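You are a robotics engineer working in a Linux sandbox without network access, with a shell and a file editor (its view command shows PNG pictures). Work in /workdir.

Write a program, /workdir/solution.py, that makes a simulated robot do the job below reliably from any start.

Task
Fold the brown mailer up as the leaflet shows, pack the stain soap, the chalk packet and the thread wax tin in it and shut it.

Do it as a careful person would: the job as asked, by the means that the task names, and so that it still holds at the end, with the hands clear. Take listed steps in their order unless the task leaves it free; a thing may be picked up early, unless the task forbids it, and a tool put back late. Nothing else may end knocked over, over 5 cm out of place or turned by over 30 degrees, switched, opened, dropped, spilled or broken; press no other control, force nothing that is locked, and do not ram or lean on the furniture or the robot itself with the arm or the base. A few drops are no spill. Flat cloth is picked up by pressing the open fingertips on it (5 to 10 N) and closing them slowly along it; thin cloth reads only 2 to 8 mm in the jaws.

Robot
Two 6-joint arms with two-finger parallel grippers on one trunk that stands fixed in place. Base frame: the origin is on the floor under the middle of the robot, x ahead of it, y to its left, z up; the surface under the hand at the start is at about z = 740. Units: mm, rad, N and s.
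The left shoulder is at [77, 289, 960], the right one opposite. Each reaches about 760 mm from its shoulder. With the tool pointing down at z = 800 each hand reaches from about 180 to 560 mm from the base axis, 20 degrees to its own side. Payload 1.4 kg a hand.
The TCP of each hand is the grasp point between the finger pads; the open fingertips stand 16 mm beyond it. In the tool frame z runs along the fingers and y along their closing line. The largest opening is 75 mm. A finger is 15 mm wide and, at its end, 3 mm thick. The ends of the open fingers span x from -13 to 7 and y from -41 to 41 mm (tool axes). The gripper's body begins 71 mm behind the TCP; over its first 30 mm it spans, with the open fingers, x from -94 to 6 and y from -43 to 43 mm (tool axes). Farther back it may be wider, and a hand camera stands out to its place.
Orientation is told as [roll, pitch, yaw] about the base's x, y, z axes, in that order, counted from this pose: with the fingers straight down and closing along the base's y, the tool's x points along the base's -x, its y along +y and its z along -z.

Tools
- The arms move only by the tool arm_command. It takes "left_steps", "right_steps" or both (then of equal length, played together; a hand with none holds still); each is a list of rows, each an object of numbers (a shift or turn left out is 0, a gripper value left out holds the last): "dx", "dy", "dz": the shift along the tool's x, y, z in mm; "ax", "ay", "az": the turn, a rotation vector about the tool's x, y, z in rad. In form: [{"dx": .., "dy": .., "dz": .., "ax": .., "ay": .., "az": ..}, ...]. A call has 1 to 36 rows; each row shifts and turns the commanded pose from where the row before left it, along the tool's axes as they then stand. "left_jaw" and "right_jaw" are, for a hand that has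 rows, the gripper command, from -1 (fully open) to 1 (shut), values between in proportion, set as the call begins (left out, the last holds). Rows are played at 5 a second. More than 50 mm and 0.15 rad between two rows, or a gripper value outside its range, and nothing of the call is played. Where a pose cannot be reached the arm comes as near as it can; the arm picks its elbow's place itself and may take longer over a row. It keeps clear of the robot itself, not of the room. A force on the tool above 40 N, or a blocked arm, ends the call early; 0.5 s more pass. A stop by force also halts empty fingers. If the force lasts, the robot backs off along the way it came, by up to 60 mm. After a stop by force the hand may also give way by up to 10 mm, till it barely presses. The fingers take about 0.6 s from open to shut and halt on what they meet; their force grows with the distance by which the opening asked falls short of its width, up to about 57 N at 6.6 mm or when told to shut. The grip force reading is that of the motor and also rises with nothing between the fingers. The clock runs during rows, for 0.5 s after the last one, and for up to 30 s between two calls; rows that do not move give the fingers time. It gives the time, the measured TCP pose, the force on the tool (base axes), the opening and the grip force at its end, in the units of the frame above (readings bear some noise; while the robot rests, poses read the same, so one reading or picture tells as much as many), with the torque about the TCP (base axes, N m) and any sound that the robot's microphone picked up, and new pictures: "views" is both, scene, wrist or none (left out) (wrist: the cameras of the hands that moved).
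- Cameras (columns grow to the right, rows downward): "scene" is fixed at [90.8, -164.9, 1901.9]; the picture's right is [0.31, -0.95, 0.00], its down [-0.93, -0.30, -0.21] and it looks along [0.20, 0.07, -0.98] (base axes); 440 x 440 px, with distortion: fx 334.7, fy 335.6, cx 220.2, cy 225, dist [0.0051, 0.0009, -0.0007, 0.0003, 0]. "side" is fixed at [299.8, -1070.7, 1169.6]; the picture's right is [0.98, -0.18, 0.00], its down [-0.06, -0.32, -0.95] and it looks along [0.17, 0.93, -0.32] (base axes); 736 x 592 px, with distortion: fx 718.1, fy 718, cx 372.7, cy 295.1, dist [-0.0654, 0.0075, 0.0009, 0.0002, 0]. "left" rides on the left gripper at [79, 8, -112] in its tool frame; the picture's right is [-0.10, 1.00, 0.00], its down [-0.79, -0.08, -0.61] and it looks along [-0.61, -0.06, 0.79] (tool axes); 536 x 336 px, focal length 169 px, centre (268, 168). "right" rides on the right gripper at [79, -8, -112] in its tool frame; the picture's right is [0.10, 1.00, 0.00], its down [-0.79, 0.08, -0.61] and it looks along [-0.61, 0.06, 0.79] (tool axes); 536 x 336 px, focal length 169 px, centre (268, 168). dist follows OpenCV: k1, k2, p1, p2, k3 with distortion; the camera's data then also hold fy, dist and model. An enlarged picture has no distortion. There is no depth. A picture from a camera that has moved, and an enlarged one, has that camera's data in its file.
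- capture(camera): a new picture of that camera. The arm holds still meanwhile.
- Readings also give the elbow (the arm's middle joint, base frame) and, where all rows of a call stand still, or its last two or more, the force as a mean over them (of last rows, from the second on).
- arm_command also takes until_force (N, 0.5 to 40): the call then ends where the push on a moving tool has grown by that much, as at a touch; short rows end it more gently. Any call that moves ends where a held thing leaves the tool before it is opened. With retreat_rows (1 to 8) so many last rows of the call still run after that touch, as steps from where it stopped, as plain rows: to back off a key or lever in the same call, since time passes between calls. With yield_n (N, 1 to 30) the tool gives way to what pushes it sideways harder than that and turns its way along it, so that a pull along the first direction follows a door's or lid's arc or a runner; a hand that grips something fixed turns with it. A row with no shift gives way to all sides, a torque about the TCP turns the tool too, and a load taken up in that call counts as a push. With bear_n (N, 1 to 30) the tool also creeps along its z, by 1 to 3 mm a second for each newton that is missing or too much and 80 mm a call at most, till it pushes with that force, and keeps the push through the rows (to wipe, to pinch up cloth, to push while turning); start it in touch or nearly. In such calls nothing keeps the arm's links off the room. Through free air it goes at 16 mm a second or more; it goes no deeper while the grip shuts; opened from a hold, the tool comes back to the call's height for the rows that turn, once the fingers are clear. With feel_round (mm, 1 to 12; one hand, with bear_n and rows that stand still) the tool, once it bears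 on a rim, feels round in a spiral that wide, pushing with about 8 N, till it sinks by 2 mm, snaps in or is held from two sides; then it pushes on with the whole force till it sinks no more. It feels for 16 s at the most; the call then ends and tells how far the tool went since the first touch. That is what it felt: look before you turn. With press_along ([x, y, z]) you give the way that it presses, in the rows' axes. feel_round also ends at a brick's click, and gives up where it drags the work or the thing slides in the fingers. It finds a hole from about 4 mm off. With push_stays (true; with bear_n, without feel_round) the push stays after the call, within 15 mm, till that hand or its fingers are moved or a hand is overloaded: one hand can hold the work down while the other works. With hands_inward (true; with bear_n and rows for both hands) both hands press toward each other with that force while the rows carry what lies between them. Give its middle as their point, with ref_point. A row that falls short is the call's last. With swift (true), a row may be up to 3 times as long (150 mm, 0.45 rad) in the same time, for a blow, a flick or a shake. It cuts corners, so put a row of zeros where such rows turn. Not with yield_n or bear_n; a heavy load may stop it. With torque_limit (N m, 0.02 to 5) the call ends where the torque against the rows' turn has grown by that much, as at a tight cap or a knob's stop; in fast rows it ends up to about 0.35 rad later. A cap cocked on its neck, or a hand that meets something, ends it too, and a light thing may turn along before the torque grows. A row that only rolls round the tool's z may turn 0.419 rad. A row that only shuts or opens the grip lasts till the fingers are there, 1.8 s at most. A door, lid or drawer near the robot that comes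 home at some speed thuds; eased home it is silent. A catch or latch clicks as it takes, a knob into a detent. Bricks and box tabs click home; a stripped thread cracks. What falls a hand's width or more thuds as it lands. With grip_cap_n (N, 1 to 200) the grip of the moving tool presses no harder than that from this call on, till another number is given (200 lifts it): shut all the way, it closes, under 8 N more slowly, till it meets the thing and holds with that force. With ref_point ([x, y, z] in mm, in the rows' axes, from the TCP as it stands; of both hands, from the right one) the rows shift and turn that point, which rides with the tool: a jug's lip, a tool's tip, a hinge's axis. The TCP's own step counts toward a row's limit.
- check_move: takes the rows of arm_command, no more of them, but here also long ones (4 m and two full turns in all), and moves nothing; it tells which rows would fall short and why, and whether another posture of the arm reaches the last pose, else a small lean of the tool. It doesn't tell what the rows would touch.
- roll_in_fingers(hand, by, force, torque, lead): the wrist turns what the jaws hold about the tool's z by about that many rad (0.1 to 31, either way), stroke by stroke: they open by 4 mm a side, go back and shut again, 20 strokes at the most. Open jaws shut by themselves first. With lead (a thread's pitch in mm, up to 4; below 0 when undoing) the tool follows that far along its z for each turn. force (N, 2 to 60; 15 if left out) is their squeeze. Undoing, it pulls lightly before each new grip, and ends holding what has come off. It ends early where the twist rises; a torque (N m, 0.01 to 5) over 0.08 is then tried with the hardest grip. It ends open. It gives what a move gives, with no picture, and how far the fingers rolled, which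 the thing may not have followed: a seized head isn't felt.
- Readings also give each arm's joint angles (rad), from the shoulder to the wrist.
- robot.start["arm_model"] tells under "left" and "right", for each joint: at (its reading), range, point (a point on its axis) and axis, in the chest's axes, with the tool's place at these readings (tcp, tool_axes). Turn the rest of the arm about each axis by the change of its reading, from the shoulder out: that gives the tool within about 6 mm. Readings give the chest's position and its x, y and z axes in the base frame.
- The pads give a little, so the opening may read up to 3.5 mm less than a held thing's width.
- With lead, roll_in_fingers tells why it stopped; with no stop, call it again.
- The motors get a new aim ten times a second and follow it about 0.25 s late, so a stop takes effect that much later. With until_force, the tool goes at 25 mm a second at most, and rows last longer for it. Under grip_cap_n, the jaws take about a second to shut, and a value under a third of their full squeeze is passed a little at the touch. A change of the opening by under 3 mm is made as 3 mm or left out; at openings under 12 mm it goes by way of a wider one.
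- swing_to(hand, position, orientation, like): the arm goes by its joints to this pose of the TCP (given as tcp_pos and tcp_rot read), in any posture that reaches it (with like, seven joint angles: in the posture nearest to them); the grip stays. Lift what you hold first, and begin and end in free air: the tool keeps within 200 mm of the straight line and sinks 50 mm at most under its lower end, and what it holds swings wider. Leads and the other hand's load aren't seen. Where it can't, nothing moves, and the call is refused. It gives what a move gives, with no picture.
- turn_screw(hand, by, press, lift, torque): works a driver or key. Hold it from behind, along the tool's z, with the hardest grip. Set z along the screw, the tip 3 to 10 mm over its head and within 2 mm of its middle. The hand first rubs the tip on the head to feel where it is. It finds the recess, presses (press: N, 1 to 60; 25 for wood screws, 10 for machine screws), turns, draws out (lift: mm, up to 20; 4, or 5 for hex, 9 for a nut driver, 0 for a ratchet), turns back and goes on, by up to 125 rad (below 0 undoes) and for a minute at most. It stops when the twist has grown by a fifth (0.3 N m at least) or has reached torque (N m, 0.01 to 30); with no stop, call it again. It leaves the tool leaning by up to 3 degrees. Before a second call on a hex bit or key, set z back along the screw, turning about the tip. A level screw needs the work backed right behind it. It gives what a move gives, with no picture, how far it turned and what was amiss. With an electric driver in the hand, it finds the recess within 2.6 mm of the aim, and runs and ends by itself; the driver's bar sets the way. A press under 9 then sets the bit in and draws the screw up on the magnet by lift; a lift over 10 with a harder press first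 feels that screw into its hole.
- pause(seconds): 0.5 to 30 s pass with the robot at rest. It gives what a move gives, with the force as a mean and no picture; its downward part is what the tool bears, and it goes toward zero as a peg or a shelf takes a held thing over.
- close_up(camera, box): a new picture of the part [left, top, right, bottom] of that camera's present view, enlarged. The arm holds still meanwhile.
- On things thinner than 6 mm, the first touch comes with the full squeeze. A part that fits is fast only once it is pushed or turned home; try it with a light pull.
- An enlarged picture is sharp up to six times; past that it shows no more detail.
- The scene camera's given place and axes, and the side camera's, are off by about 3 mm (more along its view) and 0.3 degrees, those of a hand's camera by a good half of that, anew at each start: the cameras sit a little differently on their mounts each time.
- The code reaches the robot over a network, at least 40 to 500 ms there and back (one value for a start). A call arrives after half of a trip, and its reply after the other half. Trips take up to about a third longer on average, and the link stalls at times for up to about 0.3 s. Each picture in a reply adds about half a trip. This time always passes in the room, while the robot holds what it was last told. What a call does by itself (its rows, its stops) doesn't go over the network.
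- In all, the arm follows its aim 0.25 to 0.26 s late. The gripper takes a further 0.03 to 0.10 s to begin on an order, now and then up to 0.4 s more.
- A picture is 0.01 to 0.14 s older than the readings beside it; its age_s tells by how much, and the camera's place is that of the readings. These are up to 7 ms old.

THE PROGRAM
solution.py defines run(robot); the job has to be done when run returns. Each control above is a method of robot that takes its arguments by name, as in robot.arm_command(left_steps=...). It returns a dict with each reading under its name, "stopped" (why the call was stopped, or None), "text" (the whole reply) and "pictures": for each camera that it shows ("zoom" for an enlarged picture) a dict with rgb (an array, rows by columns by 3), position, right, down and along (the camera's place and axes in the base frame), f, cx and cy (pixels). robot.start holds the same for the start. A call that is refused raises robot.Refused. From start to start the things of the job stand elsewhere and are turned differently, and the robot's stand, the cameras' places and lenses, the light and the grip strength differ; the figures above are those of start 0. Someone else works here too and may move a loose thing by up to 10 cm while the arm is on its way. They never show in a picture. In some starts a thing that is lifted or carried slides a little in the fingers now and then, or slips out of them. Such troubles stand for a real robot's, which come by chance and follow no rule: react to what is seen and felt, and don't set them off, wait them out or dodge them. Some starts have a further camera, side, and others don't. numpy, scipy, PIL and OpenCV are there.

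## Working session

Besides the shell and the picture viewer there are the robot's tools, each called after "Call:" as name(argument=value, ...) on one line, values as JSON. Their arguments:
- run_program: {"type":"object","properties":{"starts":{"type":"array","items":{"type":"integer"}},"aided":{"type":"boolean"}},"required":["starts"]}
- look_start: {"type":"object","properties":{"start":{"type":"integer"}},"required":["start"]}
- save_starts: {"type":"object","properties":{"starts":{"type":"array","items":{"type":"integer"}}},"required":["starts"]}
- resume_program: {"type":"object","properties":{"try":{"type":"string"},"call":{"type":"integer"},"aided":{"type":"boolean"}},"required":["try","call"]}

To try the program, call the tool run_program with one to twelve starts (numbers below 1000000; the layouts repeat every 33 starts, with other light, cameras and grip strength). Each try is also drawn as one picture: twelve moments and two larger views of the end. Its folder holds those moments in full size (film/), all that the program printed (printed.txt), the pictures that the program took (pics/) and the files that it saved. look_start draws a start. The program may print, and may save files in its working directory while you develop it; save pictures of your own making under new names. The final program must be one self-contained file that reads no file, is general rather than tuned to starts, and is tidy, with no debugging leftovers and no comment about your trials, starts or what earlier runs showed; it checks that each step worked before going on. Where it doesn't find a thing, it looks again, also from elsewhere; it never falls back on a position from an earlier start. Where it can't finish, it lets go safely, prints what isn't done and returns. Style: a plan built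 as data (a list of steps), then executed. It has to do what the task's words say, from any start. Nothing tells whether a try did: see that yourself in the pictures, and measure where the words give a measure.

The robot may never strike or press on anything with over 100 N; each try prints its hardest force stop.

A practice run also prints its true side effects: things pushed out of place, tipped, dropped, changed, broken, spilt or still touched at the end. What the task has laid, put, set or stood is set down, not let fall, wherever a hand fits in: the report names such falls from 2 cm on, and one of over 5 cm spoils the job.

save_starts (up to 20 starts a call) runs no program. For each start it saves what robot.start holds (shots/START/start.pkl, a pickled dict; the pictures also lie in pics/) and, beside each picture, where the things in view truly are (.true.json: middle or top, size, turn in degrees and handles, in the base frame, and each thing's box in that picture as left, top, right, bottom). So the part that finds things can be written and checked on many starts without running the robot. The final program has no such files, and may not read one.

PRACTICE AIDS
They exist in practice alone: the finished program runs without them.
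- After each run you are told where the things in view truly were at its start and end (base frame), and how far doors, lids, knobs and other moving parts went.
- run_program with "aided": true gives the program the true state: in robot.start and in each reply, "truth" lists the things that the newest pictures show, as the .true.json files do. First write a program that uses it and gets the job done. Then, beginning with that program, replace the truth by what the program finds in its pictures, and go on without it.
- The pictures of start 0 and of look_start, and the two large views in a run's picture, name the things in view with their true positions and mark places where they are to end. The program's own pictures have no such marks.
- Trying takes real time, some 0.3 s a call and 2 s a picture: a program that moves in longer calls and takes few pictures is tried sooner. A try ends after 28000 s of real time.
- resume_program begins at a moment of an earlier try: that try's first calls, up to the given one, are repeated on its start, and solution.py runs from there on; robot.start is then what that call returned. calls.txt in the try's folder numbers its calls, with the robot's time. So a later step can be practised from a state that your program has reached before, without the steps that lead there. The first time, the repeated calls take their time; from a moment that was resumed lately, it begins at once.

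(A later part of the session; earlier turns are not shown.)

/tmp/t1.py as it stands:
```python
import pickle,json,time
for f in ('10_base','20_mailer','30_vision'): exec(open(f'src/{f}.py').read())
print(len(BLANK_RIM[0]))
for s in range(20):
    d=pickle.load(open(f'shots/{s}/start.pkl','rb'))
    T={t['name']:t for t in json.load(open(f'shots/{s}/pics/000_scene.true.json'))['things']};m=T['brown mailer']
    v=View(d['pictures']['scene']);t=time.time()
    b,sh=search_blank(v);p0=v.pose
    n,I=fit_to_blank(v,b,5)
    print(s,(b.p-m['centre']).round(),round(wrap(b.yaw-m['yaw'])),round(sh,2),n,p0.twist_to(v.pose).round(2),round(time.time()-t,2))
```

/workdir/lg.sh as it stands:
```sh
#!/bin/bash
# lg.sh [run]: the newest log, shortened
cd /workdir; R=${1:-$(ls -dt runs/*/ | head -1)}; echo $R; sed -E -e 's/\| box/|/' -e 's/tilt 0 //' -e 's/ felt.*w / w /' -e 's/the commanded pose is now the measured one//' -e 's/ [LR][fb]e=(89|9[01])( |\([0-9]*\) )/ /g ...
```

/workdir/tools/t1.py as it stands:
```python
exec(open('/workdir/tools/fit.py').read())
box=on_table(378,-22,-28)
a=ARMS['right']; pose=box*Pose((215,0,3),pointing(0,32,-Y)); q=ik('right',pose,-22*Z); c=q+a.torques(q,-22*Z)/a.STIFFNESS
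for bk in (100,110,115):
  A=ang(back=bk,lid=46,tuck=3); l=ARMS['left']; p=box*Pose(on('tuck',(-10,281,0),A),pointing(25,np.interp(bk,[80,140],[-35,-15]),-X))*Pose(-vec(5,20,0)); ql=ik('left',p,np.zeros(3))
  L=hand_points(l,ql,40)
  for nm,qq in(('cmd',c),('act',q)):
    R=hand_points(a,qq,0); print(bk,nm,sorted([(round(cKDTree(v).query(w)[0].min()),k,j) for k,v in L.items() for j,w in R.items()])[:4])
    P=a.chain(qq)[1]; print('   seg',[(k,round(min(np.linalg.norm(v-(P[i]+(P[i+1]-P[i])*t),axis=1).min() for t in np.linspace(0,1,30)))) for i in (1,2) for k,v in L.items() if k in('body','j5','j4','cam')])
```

```bash
cd /workdir; NOITEM=1 ./lg.sh | sed -e 's/ Lfe=[0-9()]*//;s/ Lbe=[0-9()]*//;s/floor=0 //'
```

```text
runs/112_start13/
    331 roll_side:1651 l tip [-194.5  -13.4  134.4] miss [-4.5  6.6  4.4] read [-0.7 -3.2  0.4] w 0.0
[332] roll_side1651: front=74 back=82(87) | 384 -5 -90 err 4.4 4.1 0.8
    339 curl_flap:1603 r tip [255.1 -17.3  72.1] miss [ 4.8 -9.3 -1.3] read [-0.3  3.7  0.1] w 40.0
[340] curl_flap1603: front=86 back=80(87) | 387 -5 -89 err 1.4 4.1 -0.2
    341 catch:1086 r tip [234.6  -4.9  15.2] miss [3.3 3.1 3.7] read [-1.  -0.2 -1.1] w 40.0
[342] catch1086: front=86 back=80(87) | 387 -5 -89 err 1.4 4.1 -0.2
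    343 catch:1087 r tip [234.7  -6.2   3.8] miss [3.4 1.8 0.3] read [-0.5  0.8 -5.7] w 40.0
[344] catch1087: front=86 back=80(87) | 387 -5 -89 err 1.4 4.1 -0.2
    345 catch:1090 r tip [227.1  -6.3   3.9] miss [ 0.8  0.1 -0. ] read [-5.5  3.2 -4.2] w 40.3
[346] catch1090: front=86 back=80(87) | 387 -5 -89 err 1.4 4.1 -0.2
    347 curl_flap:1605 r tip [227.1  -5.2   4.5] miss [ 0.8  2.9 -0.2] read [-7.1 -3.3  0.3] w 40.6
[348] curl_flap1605: front=86 back=80(87) | 387 -4 -89 err 1.4 3.1 -0.2
    349 curl_flap:1606 r tip [185.7  -6.   78.1] miss [-3.6  0.6 -4.8] read [-2.8 -0.7  3. ] w 40.3
[350] curl_flap1606: front=86 back=80(87) Router=10(0) Rtop=39(0) Rinner=15(0) | 387 -4 -89 err 1.4 3.1 -0.2
    351 curl_flap:1608 r tip [246.7  -6.8  31.9] miss [-1.8  0.8  2.5] read [ 1.3  0.5 -1.9] w 40.0
[352] curl_flap1608: front=86 back=80(87) Rtop=15(0) | 387 -4 -89 err 1.4 3.1 -0.2
    353 curl_flap:1609 r tip [278.4  -5.7  14. ] miss [ 3.4  4.3 -1. ] read [ 2.6  4.3 -1.2] w 0.0
[354] curl_flap1609: front=86 back=80(87) Rtop=15(0) | 387 -4 -89 err 1.4 3.1 -0.2
    355 curl_flap:1610 r tip [258.3  -7.9   5.6] miss [3.3 2.1 0.6] read [ 0.1  1.  -2. ] w 0.0
[356] curl_flap1610: front=86 back=80(87) Rtop=15(0) | 387 -4 -89 err 1.4 3.1 -0.2
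    357 curl_flap:1610 r tip [240.3 -13.3   4.3] miss [ 2.3 -3.3 -0.7] read [-5.9 -2.3  2.1] w 0.0
[358] curl_flap1610: front=86 back=80(87) Rtop=15(0) | 387 -4 -89 err 1.4 3.1 -0.2
    359 curl_flap:1611 r tip [231.   -9.9  33.1] miss [-1.1 -0.4  2.3] read [-3.2 -3.8  1.9] w 0.0
[360] curl_flap1611: front=86 back=80(87) Router=4(0) Rtop=25(0) Rinner=5(0) | 387 -4 -89 err 1.4 3.1 -0.2
    361 curl_flap:1611 r tip [217.9  -9.2  58.4] miss [-3.6 -0.2 -0.3] read [-3.2 -3.4  2.5] w 0.0
[362] curl_flap1611: front=86 back=80(87) Router=13(0) Rtop=28(0) Rinner=6(0) | 387 -4 -89 err 1.4 3.1 -0.2
    363 curl_flap:1611 r tip [201.9  -9.3  84.6] miss [-0.6 -1.6 -1.5] read [-2.4 -3.3  1.1] w 0.0
[364] curl_flap1611: front=86 back=80(87) Router=22(0) Rtop=31(0) Rinner=8(0) | 387 -4 -89 err 1.4 3.1 -0.2
    365 curl_flap:1611 r tip [171.4  -3.4 112.7] miss [-0.1 -1.6  1.9] read [-2.3 -3.9  0.9] w 0.0
[366] curl_flap1611: front=86 back=80(87) Router=40(0) Rtop=31(0) Rinner=8(0) | 387 -4 -89 err 1.4 3.1 -0.2
    367 curl_flap:1611 r tip [135.7   2.6 123.5] miss [-0.1 -1.  -0.9] read [-1.3 -4.4  0.5] w 0.0
[368] curl_flap1611: front=86 back=80(87) Router=59(0) Rtop=30(0) Rinner=8(0) | 387 -4 -89 err 1.4 3.1 -0.2
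    369 curl_flap:1611 r tip [ 98.8   9.3 124.3] miss [ 0.6  0.4 -2.3] read [-0.6 -3.6  0.1] w 0.0
[370] curl_flap1611: front=86 back=80(87) Router=78(0) Rtop=29(0) Rinner=7(0) | 387 -4 -89 err 1.4 3.1 -0.2
    371 curl_flap:1611 r tip [ 69.7  10.7 117.2] miss [ 4.8 -3.3 -0.4] read [-2.1 -0.8 -3.7] w 0.0
[372] curl_flap1611: front=86 back=80(87) Rtop=32(0) Rinner=8(0) | 387 -4 -89 err 1.4 3.1 -0.2
    373 roll_side:1659 r tip [ 75.3  19.8 117.3] miss [0.7 4.8 5.9] read [-1.8 -0.1 -4.1] w 24.0
[374] roll_side1659: front=86 back=80(87) Rtop=33(0) Rinner=9(0) | 387 -4 -89 err 1.4 3.1 -0.2
    375 roll_side:1659 r tip [ 78.6  22.  116.3] miss [-6.6  7.  10.5] read [ 1.3 -0.2 -4.8] w 48.0
[376] roll_side1659: front=86 back=80(87) Rtop=34(0) Rinner=9(0) | 387 -4 -89 err 1.4 3.1 -0.2
    377 roll_side:1663 r tip [ 93.5  20.5 106.3] miss [-0.5  5.5  5.3] read [ 0.9  0.1 -3.2] w 67.8
[378] roll_side1663: front=86 back=80(87) Router=74(50) Rtop=20(30) Rinner=2(65) | 387 -4 -89 err 1.4 3.1 -0.2
    379 roll_side:1663 r tip [90.9 16.5 92. ] miss [6.1 1.5 2.4] read [-4.7  6.6 -7.1] w 67.8
[380] roll_side1663: front=86 back=80(87) Router=76(50) Rtop=19(30) Rinner=1(65) | 387 -4 -89 err 1.4 3.1 -0.2
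    381 roll_side:1663 r tip [75.  16.5 85.7] miss [-3.3  1.5  8.6] read [ -5.3   6.1 -10.7] w 64.6
[382] roll_side1663: front=86 back=80(87) Rfe=92 Rtop=17(30) Rinner=1(65) | 387 -4 -89 err 1.4 3.1 -0.2
    383 roll_side:1663 r tip [84.6 12.2 52.9] miss [  7.5  -2.8 -10.2] read [-3.3  1.4 -5.2] w 62.7
[384] roll_side1663: floor=1 front=86 back=80(87) Router=74(50) Rtop=42(30) Rinner=14(65) | 387 -4 -89 tilt 1 err 1.4 3.1 -0.2
    385 roll_side:1663 r tip [92.4 11.3 48.4] miss [12.5 -3.7 -2.8] read [ -7.    4.7 -15.2] w 59.5
[386] roll_side1663: floor=2 front=87 back=80(87) Router=67(50) Rtop=30 Rinner=41(65) | 387 -4 -89 tilt 2 err 1.4 3.1 -0.2
    387 roll_side:1663 r tip [111.1  12.6  37. ] miss [26.5 -2.4 -5. ] read [-10.3   3.5 -12.8] w 57.0
[388] roll_side1663: floor=2 front=88 back=80(87) Router=56(50) Rtop=26(30) Rinner=65 | 387 -4 -89 tilt 2 err 1.4 3.1 -0.2
    389 roll_side:1663 r tip [121.7  13.9  29.2] miss [35.8 -1.1 -3.3] read [-13.8   2.8 -14.2] w 57.0
[390] roll_side1663: floor=2 front=88 back=80(87) Router=50 Rtop=39(30) Rinner=65 | 387 -4 -89 tilt 2 err 1.4 3.1 -0.2
    391 roll_side:1663 r tip [129.5  14.9  22.2] miss [43.  -0.1 -4.1] read [-14.7   2.6 -13.8] w 57.0
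[392] roll_side1663: floor=2 front=87 back=80(87) Rfe=88 Rbe=87(92) Router=44(50) Rtop=49(30) Rinner=65 | 387 -4 -89 tilt 2 err 1.4 3.1 -0.2
    393 roll_side:1664 l tip [-56.6 -61.1  46.3] miss [1.4 1.9 0.2] read [  2.7   0.9 -11.5] w 2.6
[394] roll_side1664: floor=2 front=88 back=80(87) Rfe=88 Rbe=87(92) Router=43(50) Rtop=49(30) Rinner=65 | 387 -3 -89 tilt 2 err 1.4 2.1 -0.2
    395 squeeze:1637 r tip [127.1  15.6  24.2] miss [35.1  0.6 -2.8] read [-12.9   3.4  -9.6] w 56.6
[396] squeeze1637: floor=2 front=88 back=80(87) Rfe=88 Rbe=86(92) Router=46(50) Rtop=47(30) Rinner=65 | 387 -2 -89 tilt 2 err 1.4 1.1 -0.2
    397 squeeze:1638 r tip [128.9  16.6  24.2] miss [30.4  1.6  1.2] read [ -7.5   2.6 -12.9] w 56.6
[398] squeeze1638: floor=2 front=88 back=80(87) Rfe=88 Rbe=86(92) Router=45(50) Rtop=48(30) Rinner=65 | 388 -1 -88 tilt 2 err 0.4 0.1 -1.2
[398] TROUBLE in roll_side_r : <run_path>.Failed: the right side wall does not fold shut @ ['roll_side:1665', 'squeeze:1640']
     l tip [-58.9 -60.8  46.1] miss [-0.9  2.2 -0.1] read [  2.2   1.9 -11. ] w 2.6
     r tip [128.9  16.6  24.2] miss [30.4  1.6  1.2] read [ -7.5   2.6 -12.9] w 56.6
[400] trouble: floor=2 front=88 back=80(87) Rfe=88 Rbe=86(92) Router=45(50) Rtop=48(30) Rinner=65 | 388 -1 -88 tilt 2 err 0.4 0.1 -1.2
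```

```bash
cd /workdir; wc -l src/*; cat src/70_fold.py
```

```text
  106 src/10_base.py
   83 src/20_mailer.py
   21 src/25_items.py
  189 src/30_vision.py
   84 src/32_shape.py
   64 src/35_find.py
  313 src/40_arm.py
  326 src/50_job.py
  202 src/60_items.py
  420 src/70_fold.py
   26 src/80_plan.py
   34 src/90_run.py
 1868 total


# ---- folding. A crease keeps about six tenths of the angle that it is bent to, so each is bent well beyond its aim.

def crease_back(work):
    """Hold the back wall down and tip the floor up. On this long lever a fingertip's friction is enough to start it."""
    body, hand, x, finger, first = work.body, "right", 42, vec(0, -28, 0), work.shape["back"]

    def steep(floor):
        return pointing(0, 7 - floor / 4, -X)

    def edge(floor, across, inward, off=0):
        angles = {"floor": floor, "front": min(floor / 3, 5)}
        return work.against("front", (x, -131 - off, 0), angles, steep(floor), finger, across, inward)

    def face(floor, across=0, inward=0, depth=24):
        lean, = along(floor, [(20, 30), (100, 55)])
        bend = np.radians(min(floor + lean - 85, 0))
        spot = (x, depth * np.cos(bend) - 130.5, depth * np.sin(bend))
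        return work.against("front", spot, {"floor": floor, "front": min(floor / 3, 6)}, pointing(0, lean, -X), finger, across, inward)

    work.hold("left", (-20, 88), pointing(25, -38, -X), 15)
    body.travel({hand: [face(first, depth=-20).shifted(70 * Z)]}, jaws={hand: 56})
    if first < 6 and work.catch(hand, (x, -130.5), Y, steep(0), finger):
        body.move({hand: [edge(0, -4, 7), edge(1, 0, 7), edge(4, 0.7, 7), edge(12, 1.4, 6.5), edge(30, 1.6, 6)]}, 8)
        body.move({hand: [edge(30, 0, 1), edge(15, 0, 0, 5), edge(3, 0, 0, 15)]}, 12)
    body.move({hand: [face(first - 2, depth=-20), face(first - 2, -1, depth=0), face(first - 2, -1, 2), face(first + 4, 0.5, 2)]}, 6)
    body.move({hand: [face(a, 1.6, 0.5) for a in spaced(first + 10, 108, 7)]}, 15)
    body.robot.pause(seconds=15)
    body.move({hand: [face(a) for a in range(102, 41, -6)] + [face(42, depth=-30).shifted(20 * Z)]})
    work.shape.update(floor=58, back=58)
    work.withdraw("left")


def crease_front(work):
    """Pinch the front wall in the air and turn it upright, so that the table bends the floor towards it."""
    if work.shape["floor"] + work.shape["front"] < 35:
        crease_back(work)
        work.look()
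    body, hand, floor, first = work.body, "right", work.shape["floor"], work.shape["front"]

    def pinch(floor, front, back=0, force=0):
        r = turn(X, 90 - floor - front) @ pointing(32, 0, -X)
        return work.tip(work.panel("front", {"floor": floor, "front": front})((48, -104, 1.5)) - back * r[:, 2], r, force=-force * Z)

    body.travel({hand: [pinch(floor, first, 80)]}, jaws={hand: 60})
    body.follow(hand, [pinch(floor, first, back) for back in (45, 15, 0)], 15)
    work.pinch(hand, "front wall")
    body.move({hand: [pinch(floor * (1 - t), first + (85 - first) * t, force=7 * t) for t in spaced(0, 1, 0.1)]
               + [pinch(0, 104, force=7)]}, 10)
    body.robot.pause(seconds=5)
    body.move({hand: [pinch(0, 60, force=2)]}, 10)
    work.shape.update(floor=0, front=58)
    work.withdraw(hand, 70, 50)


def fold_front(work):
    """Bend the raised front wall far over."""
    body, hand, finger, first = work.body, "right", vec(0, -20, 0), work.shape["front"]

    def face(angle, across=0, inward=0, off=0):
        r = pointing(-8, np.interp(angle, (45, 85), (40, 25)), -X)
        return work.against("front", (42, -116, -off), {"front": angle}, r, finger, across, inward)

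    start = face(first, off=14)
    work.hold("left", (-12, 16), pointing(14, -25, -X), 18)
    body.travel({hand: [start.shifted(-70 * start.pose.r[:, 2])]}, jaws={hand: 40})
    body.follow(hand, [start, face(first, off=4)] + [face(a, min(4.3, (a - first) / 8), 1.5) for a in spaced(first + 8, 148, 10)], 8)
    body.robot.pause(seconds=15)
    body.move({hand: [face(a) for a in range(140, 59, -10)]}, 10)
    work.shape["front"] = 83
    for h in (hand, "left"):
        work.withdraw(h)


def fold_back(work):
    """Bend the raised back wall far over. The fingertips begin on the lid and slide down to the wall, so as not to bend the lid."""
    body, hand, first, lid = work.body, "left", work.shape["back"], work.shape["lid"]

    def face(back, across=0, inward=0, off=2, height=36):
        r = pointing(*along(back + lid, [(60, 46, -56), (150, 24, -22)]), -X)
        angles = {"back": back, "lid": lid + max(height, 0) * across / 18}
        return work.against("lid" if height > 0 else "back", (20, 130 + height, -off), angles, r, across=across, inward=inward)

    work.hold("right", (218, 0), pointing(0, 40, -Y), 15)
    body.travel({hand: [work.tip((-160, 320, 190), pointing(40, -20, -X)), work.tip((-10, 250, 110), pointing(50, -48, -X))]},
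                jaws={hand: 0})
    body.move({hand: [face(first - 10, off=25, height=45), face(first - 5, off=8)]}, 30)
    body.move({hand: [face(a, np.interp(a - first, (0, 40), (0.5, 2.7)), 1) for a in spaced(first, 110, 10)]}, 10)
    body.follow(hand, [face(a, across, 1.5, height=height) for a, across, height in
                       ((118, 2.8, 24), (127, 3.2, 12), (135, 3.8, 2), (142, 4.4, -4), (147, 5, -5))])
    body.robot.pause(seconds=15)
    body.move({hand: [face(a, height=np.interp(a, (100, 150), (36, -5))) for a in range(140, 69, -10)]
               + [face(70, off=30, height=40), work.tip((-30, 230, 140), pointing(45, -38, -X))]}, 20)
    work.shape["back"] = 85
    body.travel({hand: [work.tip((-200, 260, 200), pointing(25, -5, -X))]})
    work.withdraw("right")


def shift_mailer(work, goal):
    """Take the mailer by its front wall and slide it to a place, unless it stands there."""
    if close_to(work.box, goal, 25, 8):
        return
    body, path, first = work.body, slide_path(work.box, goal, wrap(goal.yaw - work.box.yaw)), work.shape["front"]
    for front, lean, hand in product((np.clip(87, first, first + 15), first, first + 18), (12, 25, 38, 0, -15), HANDS):
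        s = side(hand)
        spot = work.panel("front", {"front": (first + front) / 2})((45 * s, -100, 1.5))
        grip = Pose(spot, turn(X, 90 - front) @ pointing(lean, 0, -X))
        over = grip * Pose(-90 * Z)
        gate = natural(hand, work.box((205 * s, -20, 215)))
        way_in = [gate] * int(work.where(hand)[1] > -40) + [work.box * over]
        way_out = goal * Pose((170 * s, -85, 150), grip.r)
        if min(map(work.arms[hand].slack, way_in + [box * grip for box in path[::3]] + [goal * over, way_out])) > 5:
            break
    else:
        raise Failed("the mailer's front wall is out of reach")
    work.park(ASIDE, [other(hand)])
    body.travel({hand: map(Waypoint, way_in)}, jaws={hand: 50})
    body.follow(hand, [Waypoint(work.box * grip * Pose(-back * Z)) for back in (45, 15, 0)], 15)
    work.pinch(hand, "front wall", rest=5, grip_cap_n=25)
    body.move({hand: [Waypoint(box * grip, -2 * Z) for box in path]}, 12)
    work.box = goal
    work.withdraw(hand, 70, 44)
    body.move({hand: [Waypoint(way_out)]})
    work.look()
    if not close_to(work.box, goal, 22, 6):
        raise Failed("the mailer has not come to its place")


def place_askew(work):
    goal = raising_place(work.table)
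    if work.shape["front"] > RAISED[0]:
        shift_mailer(work, goal)
    elif work.shape["floor"] < FLAT[1] and not close_to(work.box, goal, 25, 8):
        slide_blank(work)


def place_square(work):
    shift_mailer(work, working_place(work.table))


EAR_IN = (76, 104)
# an ear's angle, and the hand's lean and camera for it
EAR_HANDS = {"back": [(-6, -48, -2, -80), (35, -48, 15, -105), (80, -46, 32, -130), (145, -45, 40, -150)],
             "front": [(-6, -28, 24, -160), (35, -30, 22, -165), (80, -35, 12, -160), (145, -42, 2, -168)]}


def fold_ear(work, hand, wall):
    """Sweep an ear in, pushing low down so that its wall is not tipped."""
    body, s, name = work.body, side(hand), f"{hand} {wall} ear"
    spot = (144 * s, 75.5) if wall == "back" else (147 * s, -75.5)

    def face(angle, across=0, off=6):
        return work.against(name, (*spot, -off), {name: angle}, leaning(hand, *along(angle, EAR_HANDS[wall])), across=across)

    first = work.shape[name]
    start = face(first, off=20)
    body.move({hand: [start.shifted(work.box.r @ (50 * s, 0, 25))]}, 40, jaws={hand: 0})
    body.follow(hand, [start, face(first, off=13), face(first, 0.3)]
                + [face(a, np.interp(a, (40, 110), (1.2, 1.6))) for a in spaced(first + 12, 150, 10.5)])
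    body.robot.pause(seconds=6)
    end = face(75, off=22)
    body.move({hand: [face(a) for a in range(150, 79, -10)] + [end, end.shifted(-50 * end.pose.r[:, 2])]}, 15)
    work.shape[name] = 89


def fold_ears(work, hand):
    s, holder = side(hand), other(hand)
    gates = {"back": work.tip((260 * s, -20, 120), leaning(hand, -40, 0)),
             "front": work.tip((200 * s, -90, 120), leaning(hand, -25, 22, -150))}
    walls = [wall for wall in gates if work.shape[f"{hand} {wall} ear"] < EAR_IN[0]]
    if not walls:
        return
    if holder in work.latched:
        work.pinch_front(holder, 19)
    else:
        work.hold(holder, (-155 * s, -10), leaning(hand, 31, 7, -60))
    for wall in walls:
        work.body.travel({hand: [gates[wall]]}, jaws={hand: 0})
        fold_ear(work, hand, wall)
    work.body.travel({hand: [work.tip((260 * s, -20, 140), leaning(hand, -31, 7, -120))]})
    work.withdraw(holder, opening=44 * (holder in work.latched))


def stand_back_wall(work, hand):
    """Stand the back wall upright by pressing one of its ears down. Returns the way out again."""
    body, s, slant, first = work.body, side(hand), leaning(hand, -22, 28, -170), work.shape["back"]

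    def ear(back, force=0, above=0):
        return work.tip(work.panel(f"{hand} back ear", {"back": back})((141 * s, 121 + above, 1.5)), slant, force=-force * Z)

    gate = work.tip((190 * s, -20, 130), slant)
    body.travel({hand: [gate, ear(first, above=35)]}, jaws={hand: 0})
    body.follow(hand, [ear(first, above=20), ear(first, above=10)])
    body.move({hand: [ear(first)] + [ear(92, force) for force in range(1, 15)]}, 1.5, rest=1)
    work.shape["back"] = 87
    return {hand: [ear(90), ear(90, above=25), gate]}


def curl_flap(work, hand):
    """Lift a side flap by its edge, get the fingertips under it and raise it till it arches over the ears."""
    body, s = work.body, side(hand)
    finger, steep, low = vec(0, -20 * s, 0), leaning(hand, -10, 3), leaning(hand, -38, 5)

    def flap(outer, curl):
        return {f"{hand} outer": outer, f"{hand} top": curl / 2, f"{hand} inner": curl / 2}

    def edge(outer, curl, across, inward, off=0):
        return work.against(f"{hand} inner", (s * (246 + off), -8, 0), flap(outer, curl), steep, finger, across, inward)

    def face(outer, curl):
        y, *lean = along(outer + curl, [(20, -10, -38, 5), (60, -10, -35.3, 15), (140, 12, -30, 42)])
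        return work.against(f"{hand} inner", (234 * s, y, outer / 12 - 12), flap(outer, curl), leaning(hand, *lean), across=1.3)

    body.travel({hand: [work.tip((270 * s, -8, 70), steep, finger)]}, jaws={hand: 40})
    if work.panel(f"{hand} inner")((246 * s, 0, 0))[2] < 15 and work.catch(hand, (246 * s, -8), -s * X, steep, finger):
        body.move({hand: [edge(0, 0, -4, 8), edge(0, 0, -1, 8)]})
        body.move({hand: [edge(*row) for row in ((1, 2, 0.5, 7), (3, 6, 1, 7), (6, 12, 1.3, 6.5), (9, 22, 1.5, 6),
                                                 (11, 35, 1.5, 5.5), (12, 50, 1.5, 5))]}, 4)
        body.move({hand: [edge(12, 50, 0, 1.5), edge(7, 36, 0, 0.5, 3), edge(3, 22, 0, 0, 10), edge(0, 15, 0, 0, 25)]}, 10)
    body.move({hand: [work.tip((275 * s, -10, 15), low)]}, 15, jaws={hand: 0})
    body.follow(hand, [work.tip((255 * s, -10, 5), low), work.tip((238 * s, -10, 5), low, force=-s * X)])
    body.follow(hand, [face(*row) for row in ((8, 22), (18, 28), (30, 33), (45, 38), (60, 42), (75, 46), (88, 52))])


# the inner fingertip's place, the opening, the hand's lean and its push while it rolls a flap down
ROLL = [(64, 117, 68, -28, 1), (54, 104, 68, -25, 2), (48, 90, 66, -23, 3), (47, 74, 64, -20, 4), (53, 59, 56, -16, 4),
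        (62, 46, 46, -10, 3), (64, 34, 44, -4, 2), (66, 27, 41, -2, 2)]


def roll_side(work, hand):
    """Curl a side flap over the ears, squeeze it shut low down and press its tabs home with the palm.

    The tabs go home only while the back wall stands between about 85 and 91 degrees. Till one side is latched, the other
    hand therefore takes that wall slowly through this range while the palm presses.
    """
    body, s, arm, helper = work.body, side(hand), work.arms[hand], other(hand)

    def astride(x, z, opening, lean=0, force=0):
        return work.tip((s * x, 15, z), leaning(hand, lean, 43), (0, s * opening / 2, 0), -force * Z)

    def outside(x, z, force=0):
        return work.tip((s * x, 10, z), leaning(hand, -52, 36), (0, -s * 37, 0), -s * force * X)

    def palm(force):
        return work.tip((100 * s, -47, 76), leaning(hand, 0, 43), (6, 0, -87), -force * Z)

    def squeeze():
        body.move({hand: [astride(78, 27, 28)]}, jaws={hand: 28}, rest=2)
        body.move({hand: [astride(94, 23, 9)]}, 6, jaws={hand: 0}, rest=5)
        if not 6 < arm.width < 12:
            raise Failed(f"the {hand} side wall does not fold shut")
        body.move({hand: [Waypoint(arm.pose(), -4 * Z)]}, 3, rest=1)

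    def press(opening):
        body.grip(hand, opening, rest=5)
        body.move({hand: [palm(6), palm(19)]}, 6, rest=8)

    curled = work.shape[f"{hand} top"] + work.shape[f"{hand} inner"] > 45
    if not curled and work.shape[f"{hand} outer"] < 20:
        fold_ears(work, hand)
    if not work.latched:
        body.move(stand_back_wall(work, helper))
    work.pinch_front(helper, 19)
    if curled:
        body.travel({hand: [outside(250, 110), outside(215, 40)]}, jaws={hand: 75})
        body.follow(hand, [outside(*row) for row in ((190, 36), (168, 42), (148, 48, 1), (128, 54, 2), (109, 57, 3))])
    else:
        curl_flap(work, hand)
        for opening in (24, 48):
            body.move({hand: [astride(64, 117, opening, -28, 1)]}, 10, jaws={hand: opening})
    work.shape.update({f"{hand} outer": 50, f"{hand} top": 30, f"{hand} inner": 65})
    body.clicks = 0
    for row in ROLL[2 if curled else 0:]:
        body.follow(hand, [astride(*row)], jaws={hand: row[2]})
    body.move({helper: [work.on_front(helper, 87, 9)]})
    squeeze()
    work.withdraw(helper, 60, 44)
    for opening in (9.6, 10.2, 9.2, 10.6, 9.8):
        press(opening)
        way_out = None if body.clicks or work.latched else stand_back_wall(work, helper)
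        if not body.clicks:
            body.move({hand: [palm(2)]})
            squeeze()
            press(opening)
        if body.clicks:
            work.latched.add(hand)
            work.shape.update({f"{hand} {name}": 90 for name in ("outer", "top", "inner", "front ear", "back ear")}, front=89, back=89)
            body.move({hand: [palm(21)] * 10})
        body.move({hand: [palm(2)]})
        if way_out:
            body.move(way_out)
        if body.clicks:
            break
    else:
        work.pinch_front(helper, 12)
        for row in ROLL[::-1]:
            body.move({hand: [astride(*row[:4])]}, 10, jaws={hand: row[2]})
        body.move({hand: [astride(150, 130, 68, -28)]}, 10)
        raise Failed(f"the {hand} side wall's tabs have not clicked home")
    work.withdraw(hand, 80, 44)


def hold_lid(work, hand, lid):
    """Pinch the lid across the tuck's crease, set it at an angle and press the mailer on the table by it."""
    body, s, first = work.body, side(hand), work.shape["lid"]

    def at(angle, back=0, force=0):
        pose = work.panel("lid", {"lid": angle})
        r = turn(X, max(angle, 2)) @ leaning(hand, -42, 0, 0)
        return work.tip(pose((s * (45 + back), 240 + back, 1.5)), r, force=-force * Z)

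    away = at(lid, 70).shifted(work.box.r @ (60 * s, -20, 0))
    body.travel({hand: [away, at(first, 68)]}, jaws={hand: 75})
    body.follow(hand, [at(first, back) for back in (55, 25, 0)], 15)
    body.move({hand: [at(lid)]}, 4, jaws={hand: 0})
    work.pinch(hand, "lid")
    body.move({hand: [at(lid, force=8)]})
    return {hand: [at(lid - 5, 68), away]}


def fold_wing(work, hand):
    """Sweep a wing in with shut fingertips, then pinch it against the lid."""
    body, s, name, lid = work.body, side(hand), f"{hand} wing", 6

    def face(angle, opening=0, force=0, off=2):
        r = pointing(-55 * s, np.interp(angle, (0, 60, 130), (6, 4, -2)), Z)
        finger = (0, -np.sign(r[1, 1]) * opening / 2, 0)
        return work.against(name, (136 * s, 202.6, -off), {name: angle, "lid": lid}, r, finger, force)

    first, gate = work.shape[name], work.tip((230 * s, 0, 170), pointing(-45 * s, 5, Z))
    start = face(first, off=22)
    way_out = hold_lid(work, other(hand), lid)
    body.travel({hand: [gate, start.shifted(work.box.r @ (50 * s, 0, 10))]}, jaws={hand: 0})
    body.follow(hand, [start, face(first, off=10), face(first, 0, 1)] + [face(a, 0, 2.5) for a in spaced(first, 75, 15)[1:]])
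    for opening in (20, 40, 58):
        body.move({hand: [face(75, opening, 2.5)]}, jaws={hand: opening})
    for angle, opening in ((90, 56), (105, 50), (120, 42), (135, 35), (150, 27)):
        body.follow(hand, [face(angle, opening, 2.5 * np.sin(np.radians(angle)))], jaws={hand: opening})
    body.move({hand: [face(166, 12, off=0)]}, jaws={hand: 12}, rest=5)
    for angle, opening in ((150, 30), (130, 44), (105, 58)):
        body.move({hand: [face(angle, opening, off=4)]}, jaws={hand: opening})
    end = face(85, 58, off=10)
    body.move({hand: [end, end.shifted(work.box.r @ (70 * s, -10, 20))]})
    work.shape.update({name: 92, "lid": 2})
    body.travel({hand: [gate]})
    body.move({other(hand): [Waypoint(work.arms[other(hand)].goal)]})
    body.grip(other(hand), 60)
    body.move(way_out)


def hold_side(work, hand):
    """Press the mailer on the table by the top of a side wall, clear of the lid's way."""
    s, r = side(hand), leaning(hand, -36, 5)
    top = vec(102 * s, 0, 72)
    work.body.travel({hand: [work.tip((220 * s, -30, 170), r), work.tip(top + (25 * s, 0, 45), r)]}, jaws={hand: 0})
    work.body.follow(hand, [work.tip(top + height * Z, r) for height in (25, 14, 6)])
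    work.body.move({hand: [work.tip(top, r), work.tip(top, r, force=-18 * Z)]}, 5)


def fold_tuck(work, hand):
    """Pinch the tuck from above and turn it to a right angle."""
    body, first = work.body, work.shape["lid"]

    def pinch(lid, tuck, height=30, torque=0):
        pose = work.panel("tuck", {"lid": lid, "tuck": tuck})
        way = work.tip(pose((45 * side(hand), 250 + height, 1.5)), pose.r @ turn(X, -90) @ leaning(hand, -15, 0, 0))
        return Waypoint(way.pose, torque=work.box.r @ X * torque)

    astride = [pinch(first, 30, height).shifted(work.box.r @ (0, 12, 5)) for height in (100, 80, 55, 32)]
    body.travel({hand: [work.tip((200 * side(hand), -10, 250), leaning(hand, -20, 35, -60)), astride[0]]}, jaws={hand: 70})
    body.follow(hand, astride[1:])
    body.move({hand: [pinch(first, 30)]}, jaws={hand: 0})
    work.pinch(hand, "tuck")
    body.move({hand: [pinch(np.interp(t, (30, 100), (first, -20)), t, torque=250) for t in range(40, 101, 10)]})
    body.move({hand: [pinch(np.interp(t, (50, 100), (first, -20)), t) for t in range(100, 49, -10)]})
    body.grip(hand, 40)
    body.move({hand: [pinch(first, 50, 60), pinch(first, 50, 95)]})
    work.shape.update(lid=max(first, -2), tuck=42)


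def shut_lid(work, hand):
    """Bring the lid down by its tuck, steer the tuck inside the front wall with a finger each side of its crease, and press."""
    body, depth = work.body, 39
    hold_side(work, other(hand))
    fold_tuck(work, hand)

    def push(lid, tuck, force=True, depth=depth, off=1, lean=None):
        pose = work.panel("tuck", {"lid": lid, "tuck": tuck})
        across, bend = force * np.interp(tuck, (50, 100), (0, 240)) / depth, np.radians(tuck)
        down = (force * np.interp(lid, (-8, 30), (30, 210)) - across * (depth + 119 * np.cos(bend))) / (119 * np.sin(bend))
        return work.tip(pose((0, 250 + depth, -off)), leaning(hand, -15, lean or 23, 0), (0, 31 * side(hand), 0),
                        pose.r @ (0, max(down, -0.6 * across), across))

    def cage(lid, tuck):
        flap, cover = (work.panel(name, {"lid": lid, "tuck": tuck}) for name in ("tuck", "lid"))
        r = leaning(hand, -12, np.interp(lid, (26, 47, 68), (14, 22, 34)), 0)
        point, normal, closing = flap((0, 250 + depth, 0)), cover.r[:, 2], -side(hand) * r[:, 1]
        opening = (cover((0, 200, 0)) - point) @ normal / (closing @ normal)
        lever = cover.inverse()(point + opening * closing)[1] - 130.6
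        force = 200 / depth * (flap.r[:, 2] - normal * 119 * np.cos(np.radians(tuck)) / lever)
        return work.tip(point, r, (0, side(hand) * opening / 2, 0), force), opening

    def top(lid, opening, lean, force):
        return work.against("lid", (0, 217, 0), {"lid": lid}, leaning(hand, -12, lean, 0), (0, -side(hand) * opening / 2, 0), force)

    lid, tuck = work.shape["lid"], work.shape["tuck"] + 6
    body.move({hand: [push(lid, tuck, False, 80, 16, 38)]}, jaws={hand: 60})
    body.follow(hand, [push(lid, tuck, False, 60, 16, 33), push(lid, tuck, False, off=13, lean=26), push(lid, tuck, False, off=5)]
                + [push(*row) for row in ((2, 50), (5, 62), (9, 74), (14, 84), (20, 92), (26, 99))])
    for row in ((28, 100), (34, 105), (40, 110), (47, 114), (54, 117), (59, 117), (64, 116), (68, 113)):
        waypoint, opening = cage(*row)
        body.follow(hand, [waypoint], jaws={hand: opening})
    for row in ((69, 44, 30, 3.5), (70, 54, 22, 3.5), (71, 66, 20, 4)):
        body.move({hand: [top(*row)]}, jaws={hand: row[1]})
    body.follow(hand, [top(lid, 66, 20, 4.5) for lid in (76, 81, 86, 90)])
    body.move({hand: [top(90, 66, 20, 10)]}, rest=3)
    work.shape.update(lid=90, tuck=90)
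    for h in (hand, other(hand)):
        work.withdraw(h, 70)
```

```bash
cd /workdir; cat src/80_plan.py src/90_run.py; cat exp/t1.py; cat build.py
```

```text
# ---------------------------------------------------------------- the plan
# `angles` are the ranges in which creases must be seen after a step; `ready` sees to the mailer's place before it.

Step = namedtuple("Step", "name action arguments angles ready", defaults=((), {}, None))
FLAT, RAISED, UPRIGHT, BENT, SQUARE = (-5, 8), (42, 102), (68, 102), (70, 115), (85, 103)
EARS = {h: {f"{h} back ear": EAR_IN, f"{h} front ear": EAR_IN} for h in HANDS}
ROLLED = {h: {f"{h} outer": SQUARE, f"{h} top": BENT, f"{h} inner": BENT, **EARS[h]} for h in HANDS}

PLAN = [
    Step("find the blank", survey),
    *[Step(f"calibrate the {h} arm", calibrate, (h, SIGHTS)) for h in HANDS],
    Step("clear the table round the blank", clear_table),
    Step("slide the blank within reach", slide_blank),
    *[Step(f"refine the {h} arm's calibration", calibrate, (h, CLOSE_SIGHTS), {}, place_askew) for h in HANDS],
    Step("crease the back wall", crease_back, (), {"floor": RAISED, "back": RAISED, "front": (-5, 70)}, place_askew),
    Step("crease the front wall", crease_front, (), {"floor": FLAT, "front": RAISED}),
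    Step("fold the front wall up", fold_front, (), {"front": UPRIGHT}, place_askew),
    Step("fold the back wall up", fold_back, (), {"back": UPRIGHT, "lid": (-30, 45)}, place_askew),
    *[Step(f"fold the {h} ears in", fold_ears, (h,), EARS[h], place_square) for h in ("right", "left")],
    *[Step(f"roll the {h} side wall in", roll_side, (h,), ROLLED[h], place_square) for h in ("right", "left")],
    *[Step(f"pack the {item.name}", pack, (item,), {}, place_square) for item in ITEMS],
    *[Step(f"fold the {h} wing", fold_wing, (h,), {f"{h} wing": SQUARE}, place_square) for h in ("right", "left")],
    Step("fold the tuck and shut the lid", shut_lid, ("right",), {"lid": SQUARE, "tuck": BENT}, place_square),
]


def amiss(work, step):
    """Look at the mailer; the creases that do not stand as the step asks."""
    work.look(*step.angles)
    return [f"the {name} stands at {work.shape[name]:.0f} degrees" for name, (low, high) in step.angles.items()
            if not low <= work.shape[name] <= high]


def attempt(work, step):
    """Carry out one step and check it, beginning it anew after a trouble. Returns whether it was done."""
    for again in range(6):
        try:
            if again and work.table and not amiss(work, step) and step.angles:
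                return True
            if step.ready:
                step.ready(work)
            step.action(work, *step.arguments)
            if step.angles and (faults := amiss(work, step)):
                raise Failed(" and ".join(faults))
            return True
        except (Failed, work.body.robot.Refused) as trouble:
            print(f"Trouble at '{step.name}': {trouble}.")
            work.let_go()
    return False


def run(robot):
    work = Work(robot)
    for index, step in enumerate(PLAN):
        if not attempt(work, step):
            print("Not done:", "; ".join(step.name for step in PLAN[index:]))
            return
    print("The mailer is folded, packed and shut.")
def experiment(work,nxt):
    global TRACE,STOP
    STOP=True
    TRACE=lambda f,l,n: 3 if f in ('curl_flap','roll_side','squeeze','catch') else 0
    steps(work,nxt,nxt)
#!/usr/bin/env python3
"""build.py EXPERIMENT [CHECKPOINT.pkl ...]: assemble a development solution.py; build.py final: the program itself"""
import sys,glob,base64,zlib,pickle,os
src=''.join(open(f).read() for f in sorted(glob.glob('src/[1-9]*.py')))
states=[]
for path in sys.argv[2:]:
    if '/' not in path: run,step=path.split(':'); path=f'runs/{run}/ck_{step}.pkl'
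    raw=open(path,'rb').read(); n=pickle.loads(raw)[0]
    t=[float(l.split()[1]) for l in open(os.path.dirname(path)+'/calls.txt') if l.split()[0]==str(n)][0]
    states.append((t,base64.b64encode(zlib.compress(raw)).decode()))
    print('try',path.split('/')[-2],'call',n,'time',t)
out=src if sys.argv[1]=='final' else src+open('exp/dev.py').read()+f'\nSTATES={states!r}\nSOURCE={src!r}\n'+open(f'exp/{sys.argv[1]}.py').read()
compile(out,'solution.py','exec'); open('solution.py','w').write(out)
```

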